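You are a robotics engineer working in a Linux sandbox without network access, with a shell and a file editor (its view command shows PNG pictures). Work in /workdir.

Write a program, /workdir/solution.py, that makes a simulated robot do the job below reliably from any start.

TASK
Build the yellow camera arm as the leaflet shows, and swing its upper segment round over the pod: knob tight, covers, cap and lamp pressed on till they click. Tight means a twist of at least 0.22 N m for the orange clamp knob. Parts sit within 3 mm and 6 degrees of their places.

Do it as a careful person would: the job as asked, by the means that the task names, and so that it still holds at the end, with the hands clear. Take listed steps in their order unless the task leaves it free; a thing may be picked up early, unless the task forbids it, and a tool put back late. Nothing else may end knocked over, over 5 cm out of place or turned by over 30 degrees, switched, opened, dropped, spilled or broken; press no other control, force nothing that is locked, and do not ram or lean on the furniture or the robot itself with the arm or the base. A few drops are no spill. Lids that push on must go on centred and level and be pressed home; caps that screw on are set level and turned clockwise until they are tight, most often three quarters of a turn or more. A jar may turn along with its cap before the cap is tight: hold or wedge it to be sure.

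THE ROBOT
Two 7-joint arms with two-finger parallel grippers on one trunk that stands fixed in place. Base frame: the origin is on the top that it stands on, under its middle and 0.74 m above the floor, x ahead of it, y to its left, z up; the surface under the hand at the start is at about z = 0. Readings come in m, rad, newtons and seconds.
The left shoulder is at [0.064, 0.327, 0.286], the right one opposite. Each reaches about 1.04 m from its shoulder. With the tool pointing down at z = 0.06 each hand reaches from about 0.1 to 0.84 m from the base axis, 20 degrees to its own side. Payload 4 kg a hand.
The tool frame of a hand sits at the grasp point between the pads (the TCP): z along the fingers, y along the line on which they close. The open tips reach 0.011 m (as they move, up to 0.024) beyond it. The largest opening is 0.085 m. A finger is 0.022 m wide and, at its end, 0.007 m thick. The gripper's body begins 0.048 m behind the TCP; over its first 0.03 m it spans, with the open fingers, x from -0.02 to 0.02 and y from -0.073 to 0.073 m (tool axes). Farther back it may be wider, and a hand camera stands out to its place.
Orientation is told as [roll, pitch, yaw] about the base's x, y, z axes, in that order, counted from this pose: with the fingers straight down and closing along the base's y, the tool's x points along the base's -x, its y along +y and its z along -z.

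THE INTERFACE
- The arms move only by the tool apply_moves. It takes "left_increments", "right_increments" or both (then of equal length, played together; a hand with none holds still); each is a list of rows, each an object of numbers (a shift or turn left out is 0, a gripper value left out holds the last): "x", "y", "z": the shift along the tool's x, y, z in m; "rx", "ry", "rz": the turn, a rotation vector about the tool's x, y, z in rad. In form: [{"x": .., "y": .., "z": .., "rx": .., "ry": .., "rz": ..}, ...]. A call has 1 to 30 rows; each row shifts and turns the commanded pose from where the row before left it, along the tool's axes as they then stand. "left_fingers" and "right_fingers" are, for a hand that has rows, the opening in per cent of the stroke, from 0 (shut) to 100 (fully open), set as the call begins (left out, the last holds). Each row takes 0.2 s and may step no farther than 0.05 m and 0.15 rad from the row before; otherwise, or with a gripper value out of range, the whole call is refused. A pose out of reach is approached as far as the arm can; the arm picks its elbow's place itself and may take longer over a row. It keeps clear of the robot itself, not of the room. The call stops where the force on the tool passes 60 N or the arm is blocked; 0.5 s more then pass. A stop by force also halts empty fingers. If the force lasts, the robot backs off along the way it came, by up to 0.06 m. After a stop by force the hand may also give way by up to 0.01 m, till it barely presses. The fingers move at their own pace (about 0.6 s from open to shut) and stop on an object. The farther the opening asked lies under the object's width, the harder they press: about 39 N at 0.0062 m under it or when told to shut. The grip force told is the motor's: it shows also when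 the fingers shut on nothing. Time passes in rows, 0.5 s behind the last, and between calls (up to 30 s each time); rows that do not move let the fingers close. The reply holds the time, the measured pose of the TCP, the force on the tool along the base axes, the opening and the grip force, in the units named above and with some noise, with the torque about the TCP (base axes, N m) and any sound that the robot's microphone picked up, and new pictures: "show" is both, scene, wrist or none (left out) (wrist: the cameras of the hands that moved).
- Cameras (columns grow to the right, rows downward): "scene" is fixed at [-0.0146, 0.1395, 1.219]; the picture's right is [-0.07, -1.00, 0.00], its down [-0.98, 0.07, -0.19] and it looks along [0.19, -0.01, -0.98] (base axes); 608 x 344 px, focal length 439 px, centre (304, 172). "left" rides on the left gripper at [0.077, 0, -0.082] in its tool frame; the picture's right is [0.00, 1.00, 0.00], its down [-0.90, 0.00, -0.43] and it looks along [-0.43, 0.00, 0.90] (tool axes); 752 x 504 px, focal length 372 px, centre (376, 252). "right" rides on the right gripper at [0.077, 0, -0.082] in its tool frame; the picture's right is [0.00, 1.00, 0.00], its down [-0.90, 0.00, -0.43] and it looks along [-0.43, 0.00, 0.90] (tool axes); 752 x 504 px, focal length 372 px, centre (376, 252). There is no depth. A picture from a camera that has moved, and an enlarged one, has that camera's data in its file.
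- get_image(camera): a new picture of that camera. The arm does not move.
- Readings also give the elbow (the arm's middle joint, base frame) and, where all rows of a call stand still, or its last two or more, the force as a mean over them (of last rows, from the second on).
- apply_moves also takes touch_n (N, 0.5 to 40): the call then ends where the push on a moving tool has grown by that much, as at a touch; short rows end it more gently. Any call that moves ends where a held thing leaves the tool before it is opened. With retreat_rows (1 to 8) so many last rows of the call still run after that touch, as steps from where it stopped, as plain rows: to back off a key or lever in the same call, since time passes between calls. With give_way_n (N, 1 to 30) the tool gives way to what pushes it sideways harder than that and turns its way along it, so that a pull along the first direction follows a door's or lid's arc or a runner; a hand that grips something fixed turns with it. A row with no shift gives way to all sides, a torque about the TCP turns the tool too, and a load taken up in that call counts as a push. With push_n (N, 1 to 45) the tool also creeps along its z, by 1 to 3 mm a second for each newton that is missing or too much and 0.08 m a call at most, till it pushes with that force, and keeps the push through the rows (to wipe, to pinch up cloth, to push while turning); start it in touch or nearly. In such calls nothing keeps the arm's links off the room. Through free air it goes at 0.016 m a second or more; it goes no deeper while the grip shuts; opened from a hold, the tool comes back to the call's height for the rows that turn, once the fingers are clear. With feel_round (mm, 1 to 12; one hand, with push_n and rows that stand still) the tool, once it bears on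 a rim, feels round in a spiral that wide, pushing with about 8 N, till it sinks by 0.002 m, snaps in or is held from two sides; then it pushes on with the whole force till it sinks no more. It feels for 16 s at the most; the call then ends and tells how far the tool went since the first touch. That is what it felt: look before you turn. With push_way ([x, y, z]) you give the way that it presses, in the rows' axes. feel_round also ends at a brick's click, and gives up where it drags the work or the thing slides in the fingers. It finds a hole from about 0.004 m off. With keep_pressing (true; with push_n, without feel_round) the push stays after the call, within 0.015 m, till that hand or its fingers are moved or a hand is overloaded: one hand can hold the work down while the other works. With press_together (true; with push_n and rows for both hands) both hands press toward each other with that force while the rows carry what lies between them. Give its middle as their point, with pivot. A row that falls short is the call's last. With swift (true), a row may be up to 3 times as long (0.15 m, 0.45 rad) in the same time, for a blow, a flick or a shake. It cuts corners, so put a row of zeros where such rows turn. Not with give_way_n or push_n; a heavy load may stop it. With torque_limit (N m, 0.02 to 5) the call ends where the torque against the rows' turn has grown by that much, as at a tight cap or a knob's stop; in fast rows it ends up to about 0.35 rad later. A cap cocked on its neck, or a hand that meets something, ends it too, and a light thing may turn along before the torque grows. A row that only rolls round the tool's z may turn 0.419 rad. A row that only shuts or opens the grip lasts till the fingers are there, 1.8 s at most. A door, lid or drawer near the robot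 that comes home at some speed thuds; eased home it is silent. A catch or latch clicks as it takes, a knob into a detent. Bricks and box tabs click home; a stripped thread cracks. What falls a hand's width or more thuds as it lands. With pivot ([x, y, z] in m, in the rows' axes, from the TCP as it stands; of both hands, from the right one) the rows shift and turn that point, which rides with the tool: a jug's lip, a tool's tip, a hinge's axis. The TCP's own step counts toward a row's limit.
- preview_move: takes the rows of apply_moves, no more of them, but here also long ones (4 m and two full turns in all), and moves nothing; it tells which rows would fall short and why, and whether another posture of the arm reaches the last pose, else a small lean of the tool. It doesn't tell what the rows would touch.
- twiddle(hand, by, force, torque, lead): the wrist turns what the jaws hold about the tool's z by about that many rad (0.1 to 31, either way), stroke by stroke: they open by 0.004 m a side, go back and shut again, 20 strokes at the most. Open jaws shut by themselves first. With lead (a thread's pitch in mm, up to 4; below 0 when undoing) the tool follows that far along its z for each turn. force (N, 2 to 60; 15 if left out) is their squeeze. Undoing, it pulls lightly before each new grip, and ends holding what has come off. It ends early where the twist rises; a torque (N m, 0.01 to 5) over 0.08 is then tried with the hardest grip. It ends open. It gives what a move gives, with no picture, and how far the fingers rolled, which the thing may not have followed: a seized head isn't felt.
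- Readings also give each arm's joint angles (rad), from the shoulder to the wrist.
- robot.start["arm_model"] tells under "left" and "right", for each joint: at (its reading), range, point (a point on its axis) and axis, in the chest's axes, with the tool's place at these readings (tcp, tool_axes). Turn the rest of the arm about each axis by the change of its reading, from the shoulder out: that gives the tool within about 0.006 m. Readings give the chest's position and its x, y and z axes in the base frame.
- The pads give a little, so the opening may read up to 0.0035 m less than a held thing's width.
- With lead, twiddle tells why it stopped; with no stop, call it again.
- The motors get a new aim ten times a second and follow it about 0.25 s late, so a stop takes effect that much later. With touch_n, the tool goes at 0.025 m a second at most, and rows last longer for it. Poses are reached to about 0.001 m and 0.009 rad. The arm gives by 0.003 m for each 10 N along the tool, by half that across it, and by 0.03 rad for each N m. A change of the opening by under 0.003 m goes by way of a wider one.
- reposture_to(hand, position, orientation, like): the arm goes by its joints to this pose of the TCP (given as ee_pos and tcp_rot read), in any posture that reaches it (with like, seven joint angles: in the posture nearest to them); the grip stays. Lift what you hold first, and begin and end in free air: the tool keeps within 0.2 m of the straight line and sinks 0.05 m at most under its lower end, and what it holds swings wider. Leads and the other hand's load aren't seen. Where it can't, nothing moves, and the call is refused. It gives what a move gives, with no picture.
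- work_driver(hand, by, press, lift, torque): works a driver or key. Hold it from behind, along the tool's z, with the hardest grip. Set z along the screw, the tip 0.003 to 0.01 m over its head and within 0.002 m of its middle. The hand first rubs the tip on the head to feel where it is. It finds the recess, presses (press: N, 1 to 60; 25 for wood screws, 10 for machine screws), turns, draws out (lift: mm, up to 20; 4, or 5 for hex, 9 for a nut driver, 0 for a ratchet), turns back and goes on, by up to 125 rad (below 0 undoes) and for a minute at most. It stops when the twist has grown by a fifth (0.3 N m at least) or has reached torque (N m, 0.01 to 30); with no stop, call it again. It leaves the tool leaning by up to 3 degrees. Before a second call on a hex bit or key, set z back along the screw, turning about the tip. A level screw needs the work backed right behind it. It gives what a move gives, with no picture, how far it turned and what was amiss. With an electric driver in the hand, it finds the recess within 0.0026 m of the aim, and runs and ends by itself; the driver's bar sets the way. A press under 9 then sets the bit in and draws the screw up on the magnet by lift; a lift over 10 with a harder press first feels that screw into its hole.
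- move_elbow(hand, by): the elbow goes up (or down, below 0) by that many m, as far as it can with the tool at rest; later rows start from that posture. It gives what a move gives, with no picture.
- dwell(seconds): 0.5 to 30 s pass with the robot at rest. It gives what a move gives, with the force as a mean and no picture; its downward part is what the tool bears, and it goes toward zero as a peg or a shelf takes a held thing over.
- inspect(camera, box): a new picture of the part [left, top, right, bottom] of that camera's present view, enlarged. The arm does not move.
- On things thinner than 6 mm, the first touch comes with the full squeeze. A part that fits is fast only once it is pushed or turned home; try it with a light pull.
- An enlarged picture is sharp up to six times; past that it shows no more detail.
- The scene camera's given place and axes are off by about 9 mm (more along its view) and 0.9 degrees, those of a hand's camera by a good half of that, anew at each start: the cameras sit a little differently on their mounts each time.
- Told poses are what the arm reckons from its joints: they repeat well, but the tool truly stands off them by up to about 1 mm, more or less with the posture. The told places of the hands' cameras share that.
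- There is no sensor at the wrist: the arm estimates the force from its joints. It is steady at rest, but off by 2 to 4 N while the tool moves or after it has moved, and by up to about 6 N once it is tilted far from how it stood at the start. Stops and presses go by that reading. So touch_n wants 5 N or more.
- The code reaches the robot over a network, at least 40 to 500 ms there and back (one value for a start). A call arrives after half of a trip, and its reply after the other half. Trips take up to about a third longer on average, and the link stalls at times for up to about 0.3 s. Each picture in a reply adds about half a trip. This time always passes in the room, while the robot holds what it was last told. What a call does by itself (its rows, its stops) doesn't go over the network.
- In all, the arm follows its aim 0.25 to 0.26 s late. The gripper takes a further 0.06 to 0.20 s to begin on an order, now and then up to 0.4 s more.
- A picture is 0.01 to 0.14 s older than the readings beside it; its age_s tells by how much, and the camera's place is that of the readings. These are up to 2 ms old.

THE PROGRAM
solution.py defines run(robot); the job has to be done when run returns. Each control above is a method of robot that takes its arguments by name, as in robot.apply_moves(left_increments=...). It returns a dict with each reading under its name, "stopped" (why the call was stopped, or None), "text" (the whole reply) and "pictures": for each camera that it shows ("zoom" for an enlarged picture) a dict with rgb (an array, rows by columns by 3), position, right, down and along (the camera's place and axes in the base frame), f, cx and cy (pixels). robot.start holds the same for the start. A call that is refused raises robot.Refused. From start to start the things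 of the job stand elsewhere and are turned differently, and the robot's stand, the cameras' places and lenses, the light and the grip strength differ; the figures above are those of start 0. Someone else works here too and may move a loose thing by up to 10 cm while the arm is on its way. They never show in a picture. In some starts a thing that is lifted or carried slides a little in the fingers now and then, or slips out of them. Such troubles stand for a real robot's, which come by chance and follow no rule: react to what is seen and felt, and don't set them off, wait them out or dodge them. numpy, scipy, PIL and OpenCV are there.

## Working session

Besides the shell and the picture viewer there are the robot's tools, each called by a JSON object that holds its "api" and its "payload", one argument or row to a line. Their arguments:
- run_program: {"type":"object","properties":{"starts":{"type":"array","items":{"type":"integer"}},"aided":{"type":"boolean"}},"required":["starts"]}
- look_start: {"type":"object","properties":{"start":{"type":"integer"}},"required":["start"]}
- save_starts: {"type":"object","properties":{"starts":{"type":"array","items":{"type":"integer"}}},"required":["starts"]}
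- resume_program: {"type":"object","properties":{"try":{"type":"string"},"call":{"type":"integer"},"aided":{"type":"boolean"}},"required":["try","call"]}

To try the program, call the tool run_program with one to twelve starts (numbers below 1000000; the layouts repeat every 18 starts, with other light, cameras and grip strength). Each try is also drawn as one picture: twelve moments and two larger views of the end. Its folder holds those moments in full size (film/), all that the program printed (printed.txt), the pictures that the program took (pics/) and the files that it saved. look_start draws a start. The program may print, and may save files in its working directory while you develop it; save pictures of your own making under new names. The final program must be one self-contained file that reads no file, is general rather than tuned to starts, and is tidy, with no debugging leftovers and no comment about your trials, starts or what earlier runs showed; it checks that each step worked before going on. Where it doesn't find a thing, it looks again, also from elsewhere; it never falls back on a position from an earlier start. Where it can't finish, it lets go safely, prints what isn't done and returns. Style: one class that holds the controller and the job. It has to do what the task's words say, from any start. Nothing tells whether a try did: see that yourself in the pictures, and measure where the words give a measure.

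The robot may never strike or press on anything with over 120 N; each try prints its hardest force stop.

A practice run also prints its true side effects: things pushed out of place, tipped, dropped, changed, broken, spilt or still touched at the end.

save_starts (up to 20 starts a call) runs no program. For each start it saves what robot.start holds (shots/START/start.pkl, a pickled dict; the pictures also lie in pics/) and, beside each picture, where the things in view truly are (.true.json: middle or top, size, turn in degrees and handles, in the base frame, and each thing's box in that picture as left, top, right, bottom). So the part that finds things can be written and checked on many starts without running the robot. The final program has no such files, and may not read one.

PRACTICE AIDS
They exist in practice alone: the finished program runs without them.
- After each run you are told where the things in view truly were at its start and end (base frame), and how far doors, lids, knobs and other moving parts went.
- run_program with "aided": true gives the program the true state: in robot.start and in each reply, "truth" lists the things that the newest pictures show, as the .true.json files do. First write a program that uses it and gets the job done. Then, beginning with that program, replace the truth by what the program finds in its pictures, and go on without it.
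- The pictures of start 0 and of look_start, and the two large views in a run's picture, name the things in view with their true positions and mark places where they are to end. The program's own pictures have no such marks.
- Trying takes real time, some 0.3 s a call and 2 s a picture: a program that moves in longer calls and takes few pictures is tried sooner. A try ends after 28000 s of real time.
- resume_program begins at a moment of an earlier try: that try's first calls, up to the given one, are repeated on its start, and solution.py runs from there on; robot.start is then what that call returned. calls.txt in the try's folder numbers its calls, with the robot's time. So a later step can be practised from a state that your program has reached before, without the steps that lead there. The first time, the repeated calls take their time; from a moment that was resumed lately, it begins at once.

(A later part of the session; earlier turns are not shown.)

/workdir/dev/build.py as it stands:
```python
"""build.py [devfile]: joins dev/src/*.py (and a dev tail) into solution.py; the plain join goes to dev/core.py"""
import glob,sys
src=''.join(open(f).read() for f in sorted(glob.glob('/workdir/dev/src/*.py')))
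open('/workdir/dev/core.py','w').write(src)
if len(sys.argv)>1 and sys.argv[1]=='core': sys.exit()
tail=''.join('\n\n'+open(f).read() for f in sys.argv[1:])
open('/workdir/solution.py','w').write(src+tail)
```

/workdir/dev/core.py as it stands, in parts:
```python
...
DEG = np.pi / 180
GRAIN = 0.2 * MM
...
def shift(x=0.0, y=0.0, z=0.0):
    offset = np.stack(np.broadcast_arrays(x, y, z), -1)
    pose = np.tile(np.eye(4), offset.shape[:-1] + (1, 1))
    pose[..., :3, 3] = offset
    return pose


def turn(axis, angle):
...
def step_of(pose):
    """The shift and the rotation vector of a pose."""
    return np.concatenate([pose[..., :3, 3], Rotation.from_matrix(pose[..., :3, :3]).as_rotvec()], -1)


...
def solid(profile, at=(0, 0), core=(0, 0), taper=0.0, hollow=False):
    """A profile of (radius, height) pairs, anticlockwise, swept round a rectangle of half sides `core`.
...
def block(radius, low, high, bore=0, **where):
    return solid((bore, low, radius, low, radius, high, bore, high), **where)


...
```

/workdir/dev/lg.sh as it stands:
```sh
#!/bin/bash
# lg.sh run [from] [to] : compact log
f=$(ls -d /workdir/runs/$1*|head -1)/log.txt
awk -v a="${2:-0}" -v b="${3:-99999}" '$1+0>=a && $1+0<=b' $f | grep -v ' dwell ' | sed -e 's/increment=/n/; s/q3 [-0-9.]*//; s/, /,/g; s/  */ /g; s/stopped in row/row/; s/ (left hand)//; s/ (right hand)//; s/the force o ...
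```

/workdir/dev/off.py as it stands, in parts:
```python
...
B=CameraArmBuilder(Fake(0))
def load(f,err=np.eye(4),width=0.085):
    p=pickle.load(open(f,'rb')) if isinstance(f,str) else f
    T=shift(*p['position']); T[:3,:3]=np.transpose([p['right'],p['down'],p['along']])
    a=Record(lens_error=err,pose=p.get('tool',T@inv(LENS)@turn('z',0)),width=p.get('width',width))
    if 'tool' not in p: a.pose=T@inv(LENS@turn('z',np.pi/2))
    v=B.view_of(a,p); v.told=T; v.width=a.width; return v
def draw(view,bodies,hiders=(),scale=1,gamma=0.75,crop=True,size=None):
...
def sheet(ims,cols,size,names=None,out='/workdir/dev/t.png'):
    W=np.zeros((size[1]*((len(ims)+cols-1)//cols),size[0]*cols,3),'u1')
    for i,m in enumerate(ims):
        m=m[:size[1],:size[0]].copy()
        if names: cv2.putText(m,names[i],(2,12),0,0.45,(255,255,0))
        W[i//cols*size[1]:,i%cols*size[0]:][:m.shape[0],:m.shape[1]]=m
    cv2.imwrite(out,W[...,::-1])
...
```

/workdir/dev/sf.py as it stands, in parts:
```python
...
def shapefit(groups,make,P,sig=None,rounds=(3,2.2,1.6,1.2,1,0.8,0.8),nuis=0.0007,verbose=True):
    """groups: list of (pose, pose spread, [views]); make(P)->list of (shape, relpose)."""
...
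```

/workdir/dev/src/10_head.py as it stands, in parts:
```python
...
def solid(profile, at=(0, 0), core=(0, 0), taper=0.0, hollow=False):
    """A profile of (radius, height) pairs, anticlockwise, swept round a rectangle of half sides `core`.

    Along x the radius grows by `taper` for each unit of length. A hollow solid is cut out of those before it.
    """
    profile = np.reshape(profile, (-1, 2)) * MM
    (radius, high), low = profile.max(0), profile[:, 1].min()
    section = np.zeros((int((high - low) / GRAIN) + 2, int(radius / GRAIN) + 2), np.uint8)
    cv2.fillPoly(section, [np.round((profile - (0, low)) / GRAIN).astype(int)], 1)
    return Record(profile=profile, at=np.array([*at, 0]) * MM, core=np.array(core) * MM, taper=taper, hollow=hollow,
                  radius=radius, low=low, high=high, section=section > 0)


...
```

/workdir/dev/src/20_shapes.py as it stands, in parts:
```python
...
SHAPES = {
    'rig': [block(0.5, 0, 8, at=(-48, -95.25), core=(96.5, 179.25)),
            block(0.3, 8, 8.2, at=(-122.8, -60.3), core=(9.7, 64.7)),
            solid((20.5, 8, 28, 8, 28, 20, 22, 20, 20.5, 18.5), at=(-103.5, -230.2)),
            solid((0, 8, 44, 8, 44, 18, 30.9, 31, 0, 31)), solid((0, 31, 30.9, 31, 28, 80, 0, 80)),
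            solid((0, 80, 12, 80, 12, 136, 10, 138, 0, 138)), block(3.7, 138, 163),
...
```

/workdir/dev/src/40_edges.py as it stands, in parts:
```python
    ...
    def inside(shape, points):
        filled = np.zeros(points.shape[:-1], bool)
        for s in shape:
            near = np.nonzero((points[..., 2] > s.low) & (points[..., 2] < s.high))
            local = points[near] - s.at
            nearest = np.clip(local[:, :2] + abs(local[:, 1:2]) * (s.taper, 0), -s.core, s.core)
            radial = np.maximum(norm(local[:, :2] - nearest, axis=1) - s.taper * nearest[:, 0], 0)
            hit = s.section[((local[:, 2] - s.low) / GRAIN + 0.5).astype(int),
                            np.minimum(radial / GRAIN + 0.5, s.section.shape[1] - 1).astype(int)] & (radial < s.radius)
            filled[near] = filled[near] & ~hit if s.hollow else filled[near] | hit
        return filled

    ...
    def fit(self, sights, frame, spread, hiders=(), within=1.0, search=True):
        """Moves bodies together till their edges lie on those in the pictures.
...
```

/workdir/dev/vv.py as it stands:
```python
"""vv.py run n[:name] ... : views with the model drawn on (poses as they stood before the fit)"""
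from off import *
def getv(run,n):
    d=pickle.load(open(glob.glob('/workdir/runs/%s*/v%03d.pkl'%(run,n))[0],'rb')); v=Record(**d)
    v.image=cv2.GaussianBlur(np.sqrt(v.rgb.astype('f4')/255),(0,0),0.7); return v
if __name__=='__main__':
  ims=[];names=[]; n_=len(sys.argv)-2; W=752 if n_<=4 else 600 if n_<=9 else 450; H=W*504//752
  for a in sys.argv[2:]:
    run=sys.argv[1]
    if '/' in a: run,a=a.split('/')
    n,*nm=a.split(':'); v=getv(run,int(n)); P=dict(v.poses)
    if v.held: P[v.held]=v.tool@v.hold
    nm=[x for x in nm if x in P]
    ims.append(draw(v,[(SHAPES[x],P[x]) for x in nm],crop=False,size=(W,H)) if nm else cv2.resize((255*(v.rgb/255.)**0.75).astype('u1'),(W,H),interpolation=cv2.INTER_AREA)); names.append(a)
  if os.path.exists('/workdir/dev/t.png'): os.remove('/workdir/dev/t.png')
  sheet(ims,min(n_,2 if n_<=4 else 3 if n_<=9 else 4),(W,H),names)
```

View /workdir/dev/t.png

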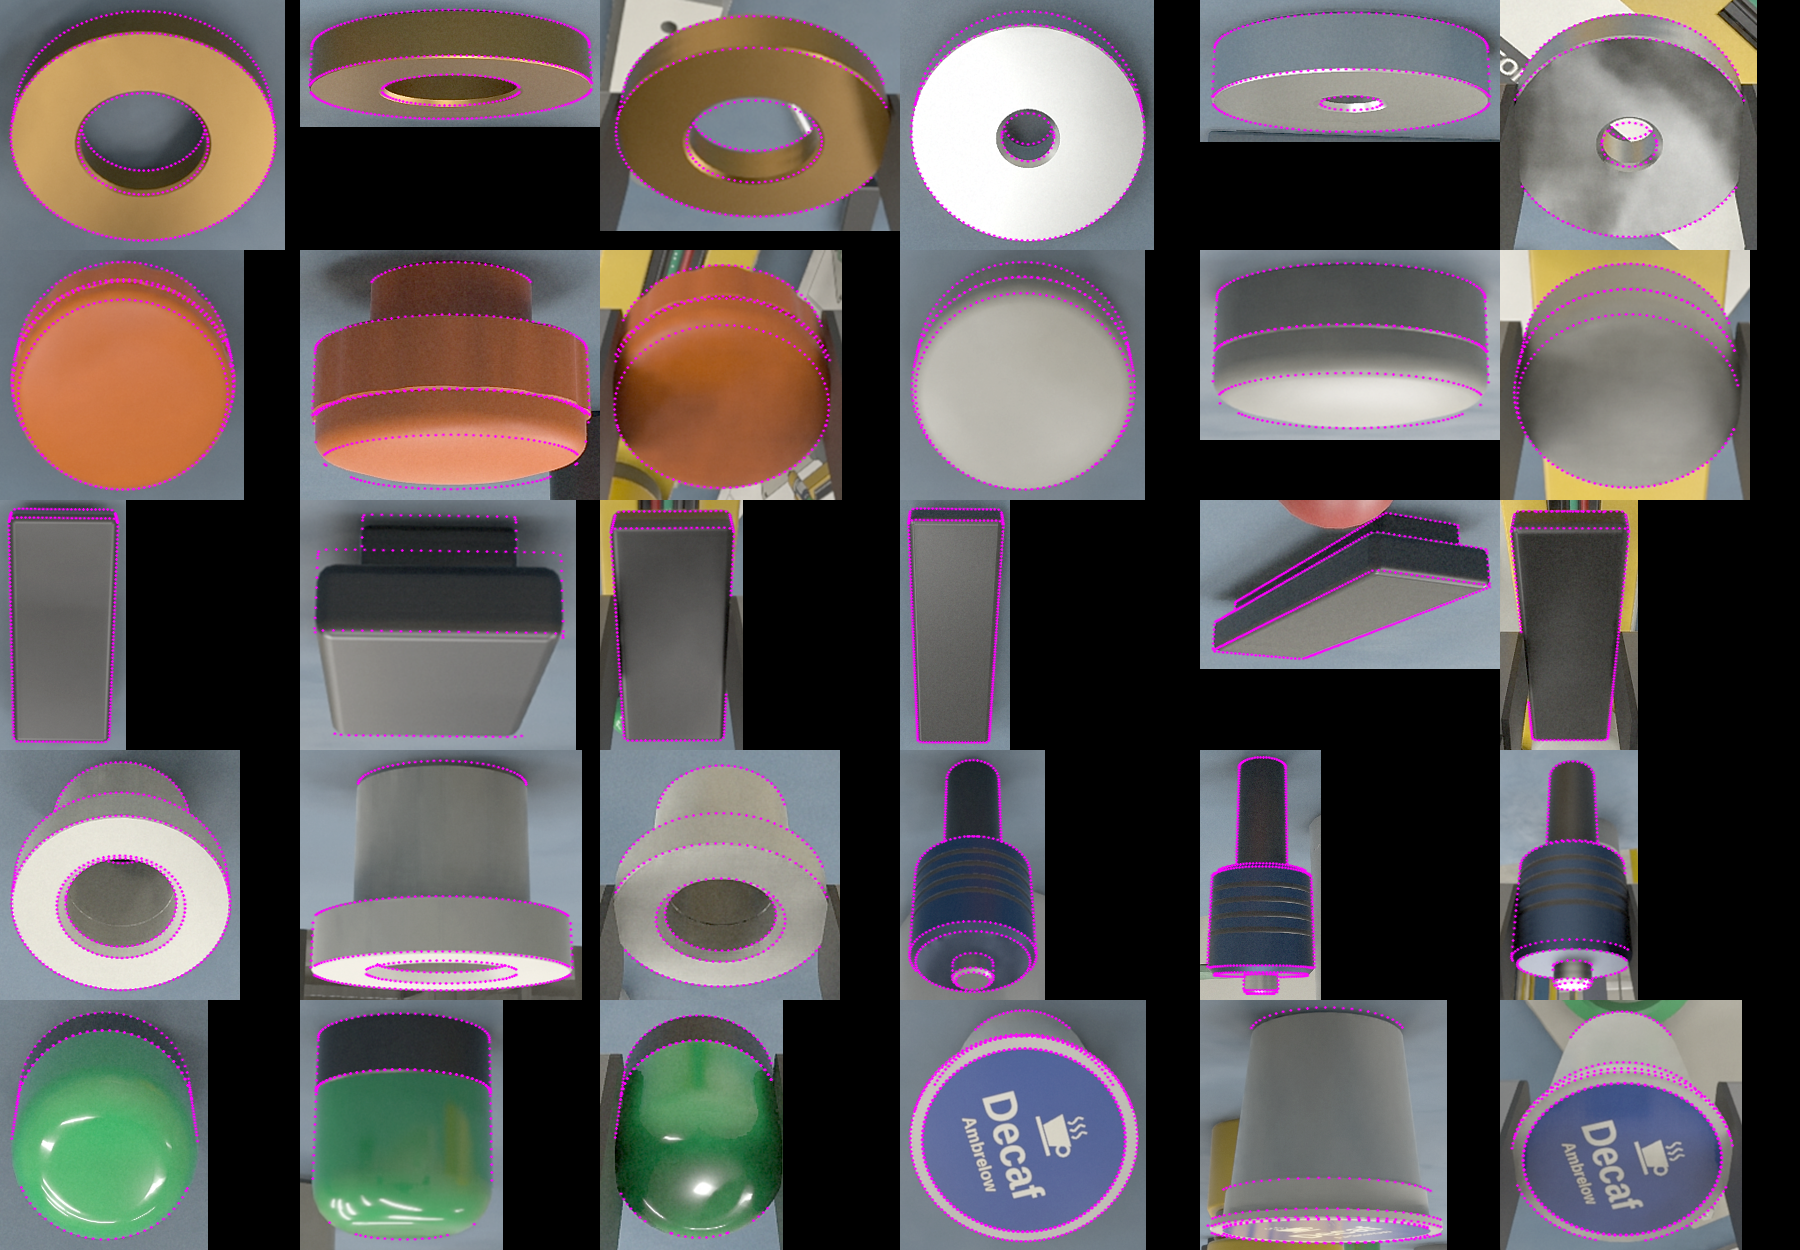

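```bash
cd /workdir/dev && python3 - <<'E'
p='src/40_edges.py'; s=open(p).read()
s=s.replace("np.minimum(radial / GRAIN + 0.5, s.section.shape[1] - 1).astype(int)] & (radial < s.radius)","np.minimum(radial / GRAIN + (0 if s.hollow else 1.5), s.section.shape[1] - 1).astype(int)]")
open(p,'w').write(s)
E
python3 build.py core; cat > m8.py <<'E'
from sf import *
from vv import getv
cal=pickle.load(open('cal0.pkl','rb')); R5='/workdir/runs/005_start0/'; I=np.eye(4)
def lower(g): return [block(g.w,0,g.h,at=(85,0),core=(85,0)),block((g.w+g.tr)/2,0,g.h,at=((170+g.tail)/2,0),core=((g.tail-170)/2,0),taper=(g.tr-g.w)/(g.tail-170)),block(g.br,g.h,g.bh,at=(g.hub,0)),block(22.5,g.h,g.u0),
      block(g.bore,-1,g.bh+1,at=(g.hub,0),hollow=True),block(g.hole,-1,g.h+1,at=(g.tail,0),hollow=True),block(0.3,g.h-g.sd,g.h+.1,at=(g.s2,0),core=(g.ll,g.sw),hollow=True)]
def upper(g): return [block((g.uw+g.hw)/2,g.u0,g.u1,at=(g.head/2,0),core=(g.head/2,0),taper=(g.hw-g.uw)/g.head),block(g.bolt,g.u1,g.u2),block(g.hb,g.u0-1,g.u1+1,at=(g.head,0),hollow=True),block(0.3,g.u1-g.sd,g.u1+.1,at=(g.s1,0),core=(g.sl,g.sw),hollow=True)]
P=dict(w=25.4,h=28,bh=50,hub=170,tail=225,tr=15,br=20.5,uw=23.3,hw=20.7,head=120,bolt=7.3,bore=12.2,hole=4.2,hb=14.5,s1=60,sl=28,sw=9,s2=85,ll=39.7,u0=36,u1=58,u2=64,sd=6)
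mk=lambda p:[(lower(Record(**p))+upper(Record(**p)),I)]
T=shift(.322,-.25,0)@turn('z',117*DEG)@shift(-0.107)
V=[load(R5+n+'.pkl',cal['right']) for n in('arm_top','arm_top2')]
for v in V: v.gripper=()
G=[]
r=B.fit([(V[0],[(mk(P)[0][0],T)])],T@shift(0.1),[.005,.005,0,0,0,.02]); G.append((r.move@T,[.003,.003,.0003,0,0,.01],V))
for run,k,n in(('012',9,'arm'),('011',9,'arm'),('012',11,'arm'),('012',15,'upper'),('012',10,0),('011',10,0)):
    v=getv(run,k); T=v.poses[n] if n else v.tool@v.hold
    if T[2,3]<0.01: T[2,3]=0
    r=B.fit([(v,[(mk(P)[0][0],T)])],T@shift(0.1),[.002,.002,0,0,0.01*(n==0),.01]); G.append((r.move@T,[.003,.003,.0004,.003,.003+.01*(n==0),.01],[v])); print(k,r.step*1000,r.support)
P,poses,S=shapefit(G,mk,P,rounds=(3,2.2,1.6,1.2,1,.8),nuis=0.0005)
print([round(T[2,3]*1000,1) for T in poses])
sheet([draw(v,b,size=(600,400),gamma=0.6,crop=False) for v,b in S[2:]]+[draw(getv('012',k),[(SHAPES[n],getv('012',k).poses[n])],size=(600,400),crop=False) for k,n in((18,'rig'),(21,'rig'),(30,'lower'))],3,(600,400))
E
rm -f t.png; python3 m8.py
```

```text
9 [-1.49  0.1   0.    0.    0.    3.11] 0.69591993
9 [-0.7   0.18  0.    0.    0.    3.83] 0.7412075
11 [-2.3  -0.14  0.    0.    0.    2.22] 0.72807616
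15 [-0.82 -0.06  0.    0.    0.   10.65] 0.6491826
10 [-2.84 -0.49  0.    0.   -8.13  1.46] 0.6633339
10 [ 2.58  0.87  0.    0.   -1.39  6.48] 0.8445184
w=25.40(1.0) h=28.00(1.0) bh=50.00(1.0) hub=170.00(1.0) tail=225.00(1.0) tr=15.00(1.0) br=20.50(1.0) uw=23.30(1.0) hw=20.70(1.0) head=120.00(1.0) bolt=7.32(0.2) bore=12.20(1.0) hole=4.20(1.0) hb=14.50(1.0) s1=60.00(1.0) sl=28.00(1.0) sw=9.00(1.0) s2=85.00(1.0) ll=39.70(1.0) u0=36.00(1.0) u1=58.00(1.0) u2=64.12(0.9) sd=6.00(1.0) | sup 0.81
[np.float64(-0.2), np.float64(0.8), np.float64(0.0), np.float64(88.2), np.float64(88.0), np.float64(192.0), np.float64(198.7)]
```

View /workdir/dev/t.png

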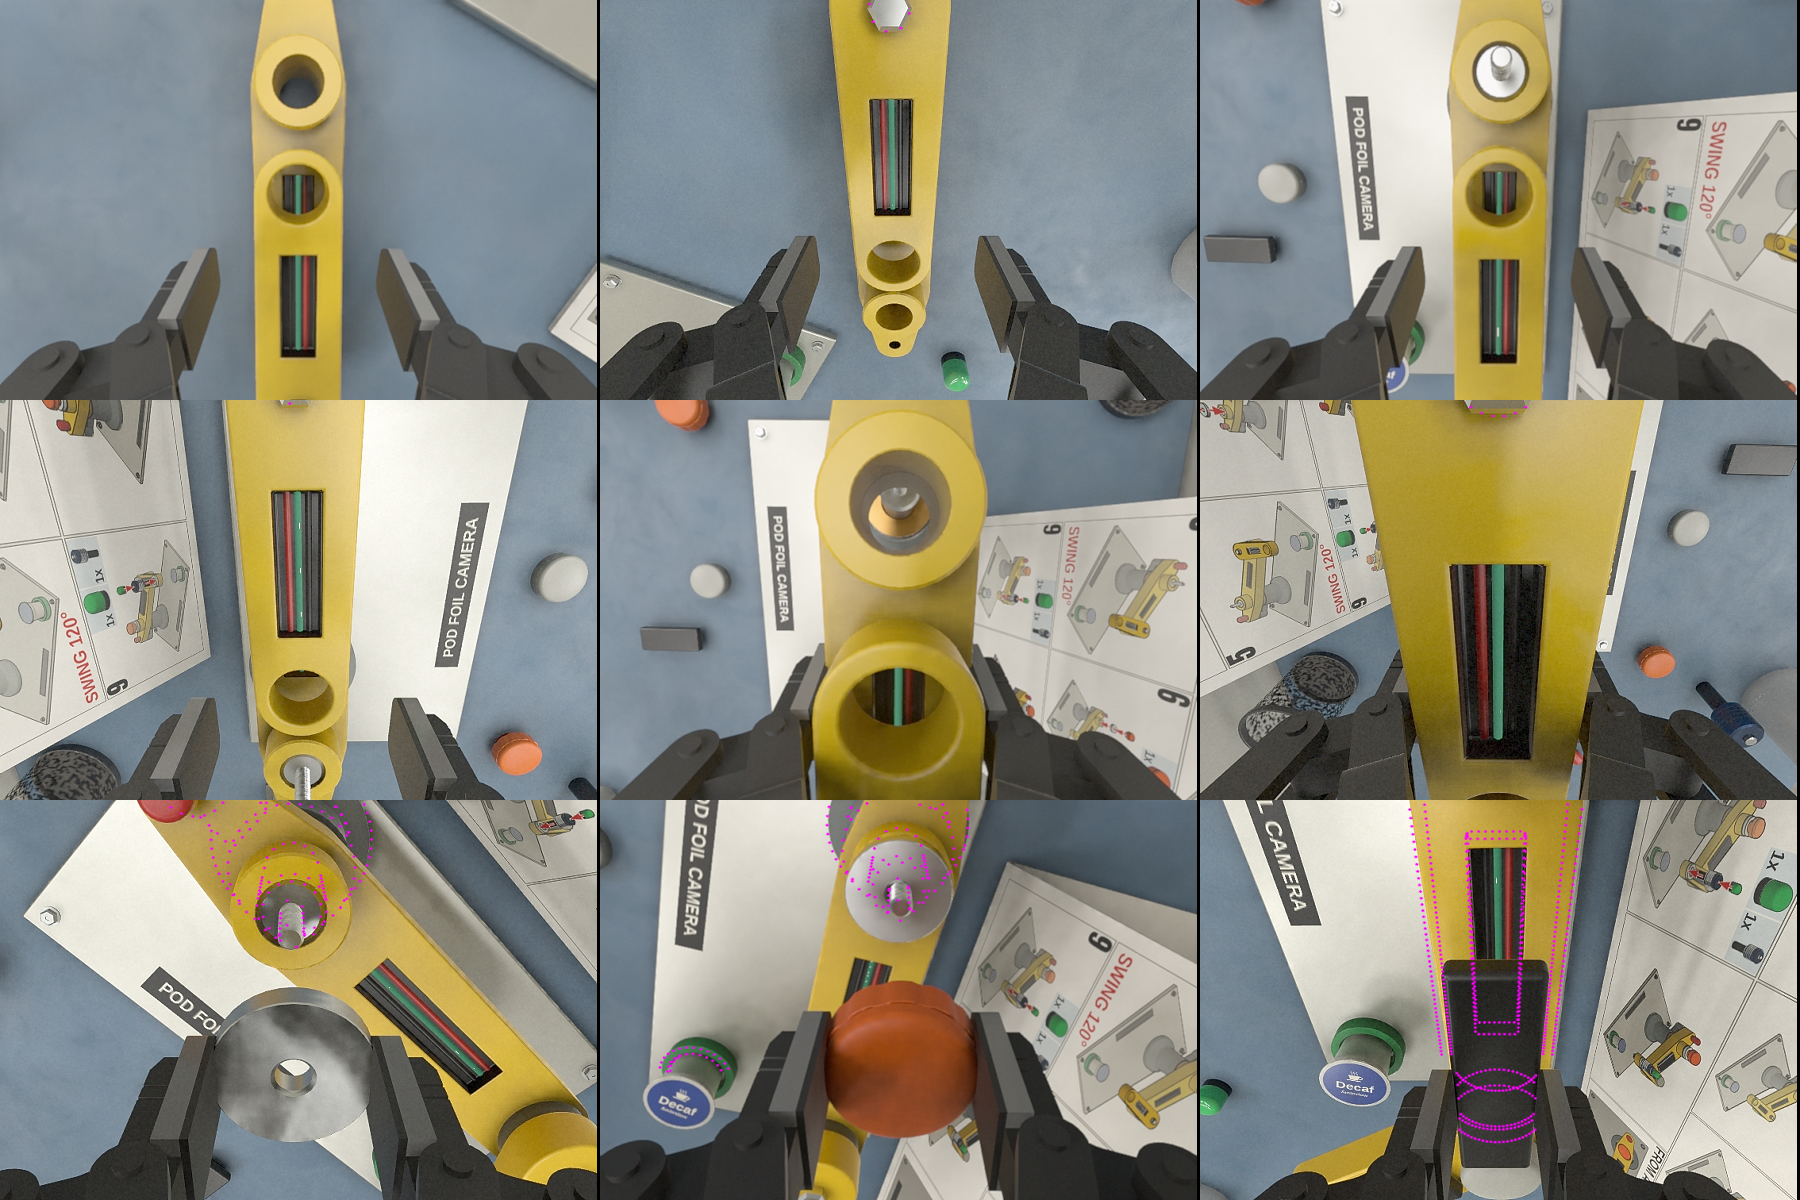

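```bash
cd /workdir/dev && sed -i 's/int(radius \/ GRAIN) + 2), np.uint8)/int(radius \/ GRAIN) + 3), np.uint8)/' src/10_head.py && python3 build.py core && rm -f t.png; python3 m8.py | tail -2
```

```text
w=25.61(0.1) h=27.43(0.4) bh=48.83(0.3) hub=169.69(0.2) tail=224.73(0.3) tr=15.06(0.1) br=20.64(0.1) uw=23.01(0.1) hw=20.78(0.1) head=118.21(0.1) bolt=7.35(0.1) bore=12.23(0.1) hole=4.38(0.2) hb=14.53(0.1) s1=59.89(0.1) sl=27.95(0.1) sw=9.09(0.0) s2=84.70(0.7) ll=39.40(0.7) u0=37.95(0.4) u1=58.50(0.3) u2=63.89(0.5) sd=7.30(0.3) | sup 0.77
[np.float64(0.9), np.float64(1.1), np.float64(0.5), np.float64(88.1), np.float64(87.7), np.float64(191.7), np.float64(198.8)]
```

```bash
cd /workdir/dev && cat > m9.py <<'E'
from sf import *
from vv import getv
cal=pickle.load(open('cal0.pkl','rb')); ref=pickle.load(open('ba_ref.pkl','rb')); R5='/workdir/runs/005_start0/'; I=np.eye(4)
def rig(p):
    g=Record(**p)
    return [([block(0.5,0,8,at=((g.x0+g.x1)/2,(g.y0+g.y1)/2),core=((g.x1-g.x0)/2-.5,(g.y1-g.y0)/2-.5)),
      block(0.3,8,8.2,at=(g.lx,g.ly),core=(g.lw,g.ll)),
      solid((g.sb,8,g.sr,8,g.sr,g.sh,g.sc,g.sh,g.sb,g.sh-1.5),at=(-102.2,-229)),
      solid((0,8,g.fr,8,g.fr,g.fh,g.cr,g.ch,0,g.ch)),solid((0,g.ch,g.cr,g.ch,g.tr,80,0,80)),
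      solid((0,80,g.pr,80,g.pr,g.ph-g.pc,g.pr-g.pc,g.ph,0,g.ph)),solid((0,g.ph,g.ur,g.ph,g.ur,g.uh-1,g.ur-1,g.uh,0,g.uh)),
      solid((g.hr,g.l0,g.lr,g.l0,g.lr,g.l1,g.hc,g.l1,g.hr,g.l1-1.5),at=(0,55)),
      block(0.5,65,80,at=(0,36),core=(10.5,10.5))],I)]
P=dict(x0=-144,x1=48.5,y0=-274,y1=84,lx=-122,ly=-60,lw=9.7,ll=64.7,sb=20.5,sr=27.8,sh=20,sc=22,fr=44,fh=18,cr=30.9,ch=31,tr=28,pr=12,pc=1.5,ph=137,ur=3.8,uh=163,hr=4.3,l0=65,lr=15,l1=87.5,hc=6)
T=shift(.450,.170,0); G=[]
def add(V):
    r=B.fit([(v,rig(P)[0:1] and [(rig(P)[0][0],T)]) for v in V],T,[.002,.002,.001,0,0,.005]); G.append((r.move@T,[.002,.002,.0007,0,0,.005],V))
for (st,h),E in ref.items():
    add([load(f,E) for i in (6,0,1,2,7,8,9) for f in glob.glob(f'/workdir/runs/010_start{st}/cal_{h}_{i}.pkl')])
add([load(R5+n+'.pkl',cal['right']) for n in('post_top','post_side','post_top_w','post_side_w','seat_top')])
for g in G:
    for v in g[2]: v.gripper=v.gripper+np.array([(-.004,-.005,0),(.004,.005,.006)])
for r,k in(('011',7),('012',7),('012',4),('011',4)): add([getv(r,k)])
P,poses,S=shapefit(G,rig,P,{k:1.5 for k in P},rounds=(3,2.2,1.6,1.2,1,.8),nuis=0.0007)
print(np.array([step_of(T)[[0,1,2,5]]*1000 for T in poses]).T)
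sheet([draw(v,b,size=(660,500),gamma=0.6) for v,b in S[-9:-7]+S[-3:-2]],3,(660,500))
E
rm -f t.png; python3 m9.py; cd ..; grep -n twiddle runs/012_start0/calls.txt | cut -c1-200; sed -n 1,3p runs/012_start0/calls.txt | cut -c1-200; dev/lg.sh 012 163 183 | head -40
```

```text
x0=-144.00(0.0) x1=49.10(0.1) y0=-273.72(0.0) y1=83.64(0.1) lx=-122.03(0.0) ly=-59.94(0.1) lw=9.40(0.0) ll=64.53(0.1) sb=20.47(0.0) sr=27.90(0.0) sh=20.25(0.0) sc=21.94(0.0) fr=43.70(0.0) fh=18.10(0.1) cr=30.15(0.1) ch=30.51(0.2) tr=27.68(0.1) pr=11.98(0.0) pc=1.93(0.1) ph=137.51(0.1) ur=3.75(0.1) uh=162.70(0.2) hr=4.24(0.1) l0=64.39(0.3) lr=14.91(0.1) l1=87.06(0.1) hc=5.77(0.1) | sup 0.81
[[449.58 449.61 450.47 450.25 447.44 448.67 449.05 449.84 450.79]
 [170.32 170.05 169.83 170.28 168.99 168.37 168.4  170.47 170.75]
 [  0.29   0.4    0.18  -0.43   0.04   0.99   0.56   0.42   0.44]
 [  0.3   -1.5    1.05  -0.29   1.51  -1.54  -0.22  -4.1   -4.72]]
143:143 292.4 s twiddle
144:144 356.2 s twiddle
145:145 420.5 s twiddle
1 6.4 s reposture_to
2 7.6 s dwell
3 7.8 s inspect
 163.4 VIEW 15 zoom 1.3
 163.4 fit [0.52,-2.03,0.0,0.0,0.0,0.74] sup 0.65 n 429
 165.0 apply l n3 p [449.7,98.8,150.6] w56.4 g0 F [-0.4,0.2,-1.0] 
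 166.8 apply l n1 fingers=44.706 p [449.6,99.7,150.7] w42.8 g23 F [-0.9,1.9,-0.6] 
 168.5 apply l n5 p [417.1,93.2,150.8] w42.8 g23 F [1.9,4.0,-1.3] 
 168.5 T [0.16,0.27,0.28]
 170.2 apply l n5 p [385.7,75.5,150.7] w42.8 g23 F [1.6,4.7,-1.2] 
 170.2 T [0.16,-0.02,0.28]
 171.8 apply l n5 p [363.3,48.2,150.8] w43.3 g23 F [0.9,6.3,-0.6] heard: click
 171.8 T [0.36,-0.46,0.5]
 173.5 apply l n5 p [351.2,14.9,150.5] w43.3 g23 F [-0.5,6.1,-0.4] 
 173.5 T [0.35,0.18,0.55]
 175.2 apply l n5 p [352.5,-19.8,150.6] w43.3 g24 F [-1.4,6.2,-0.2] 
 175.2 T [0.47,-0.14,0.59]
 176.9 apply l n5 p [365.6,-52.5,150.4] w43.3 g24 F [0.1,8.0,-0.5] heard: click
 176.9 T [0.31,-0.01,0.55]
 177.8 apply l n1 p [365.8,-54.3,150.3] w43.3 g24 F [0.2,8.2,-1.4] 
 177.8 T [0.11,0.07,0.56]
 178.6 apply l n1 p [366.4,-55.1,150.5] w43.3 g24 F [0.2,8.5,-1.4] 
 178.6 T [0.18,-0.01,0.55]
 179.7 apply l n1 p [368.3,-57.3,150.2] w43.3 g23 F [-0.1,8.9,-1.2] 
 179.7 T [0.04,-0.13,0.58]
 181.2 apply l n1 fingers=65.882 p [367.9,-57.4,149.9] w56.8 g0 F [-0.5,0.7,0.8] 
 182.5 apply l n3 p [367.4,-60.3,251.7] w56.8 g0 F [-0.5,-1.2,-1.5] 
```

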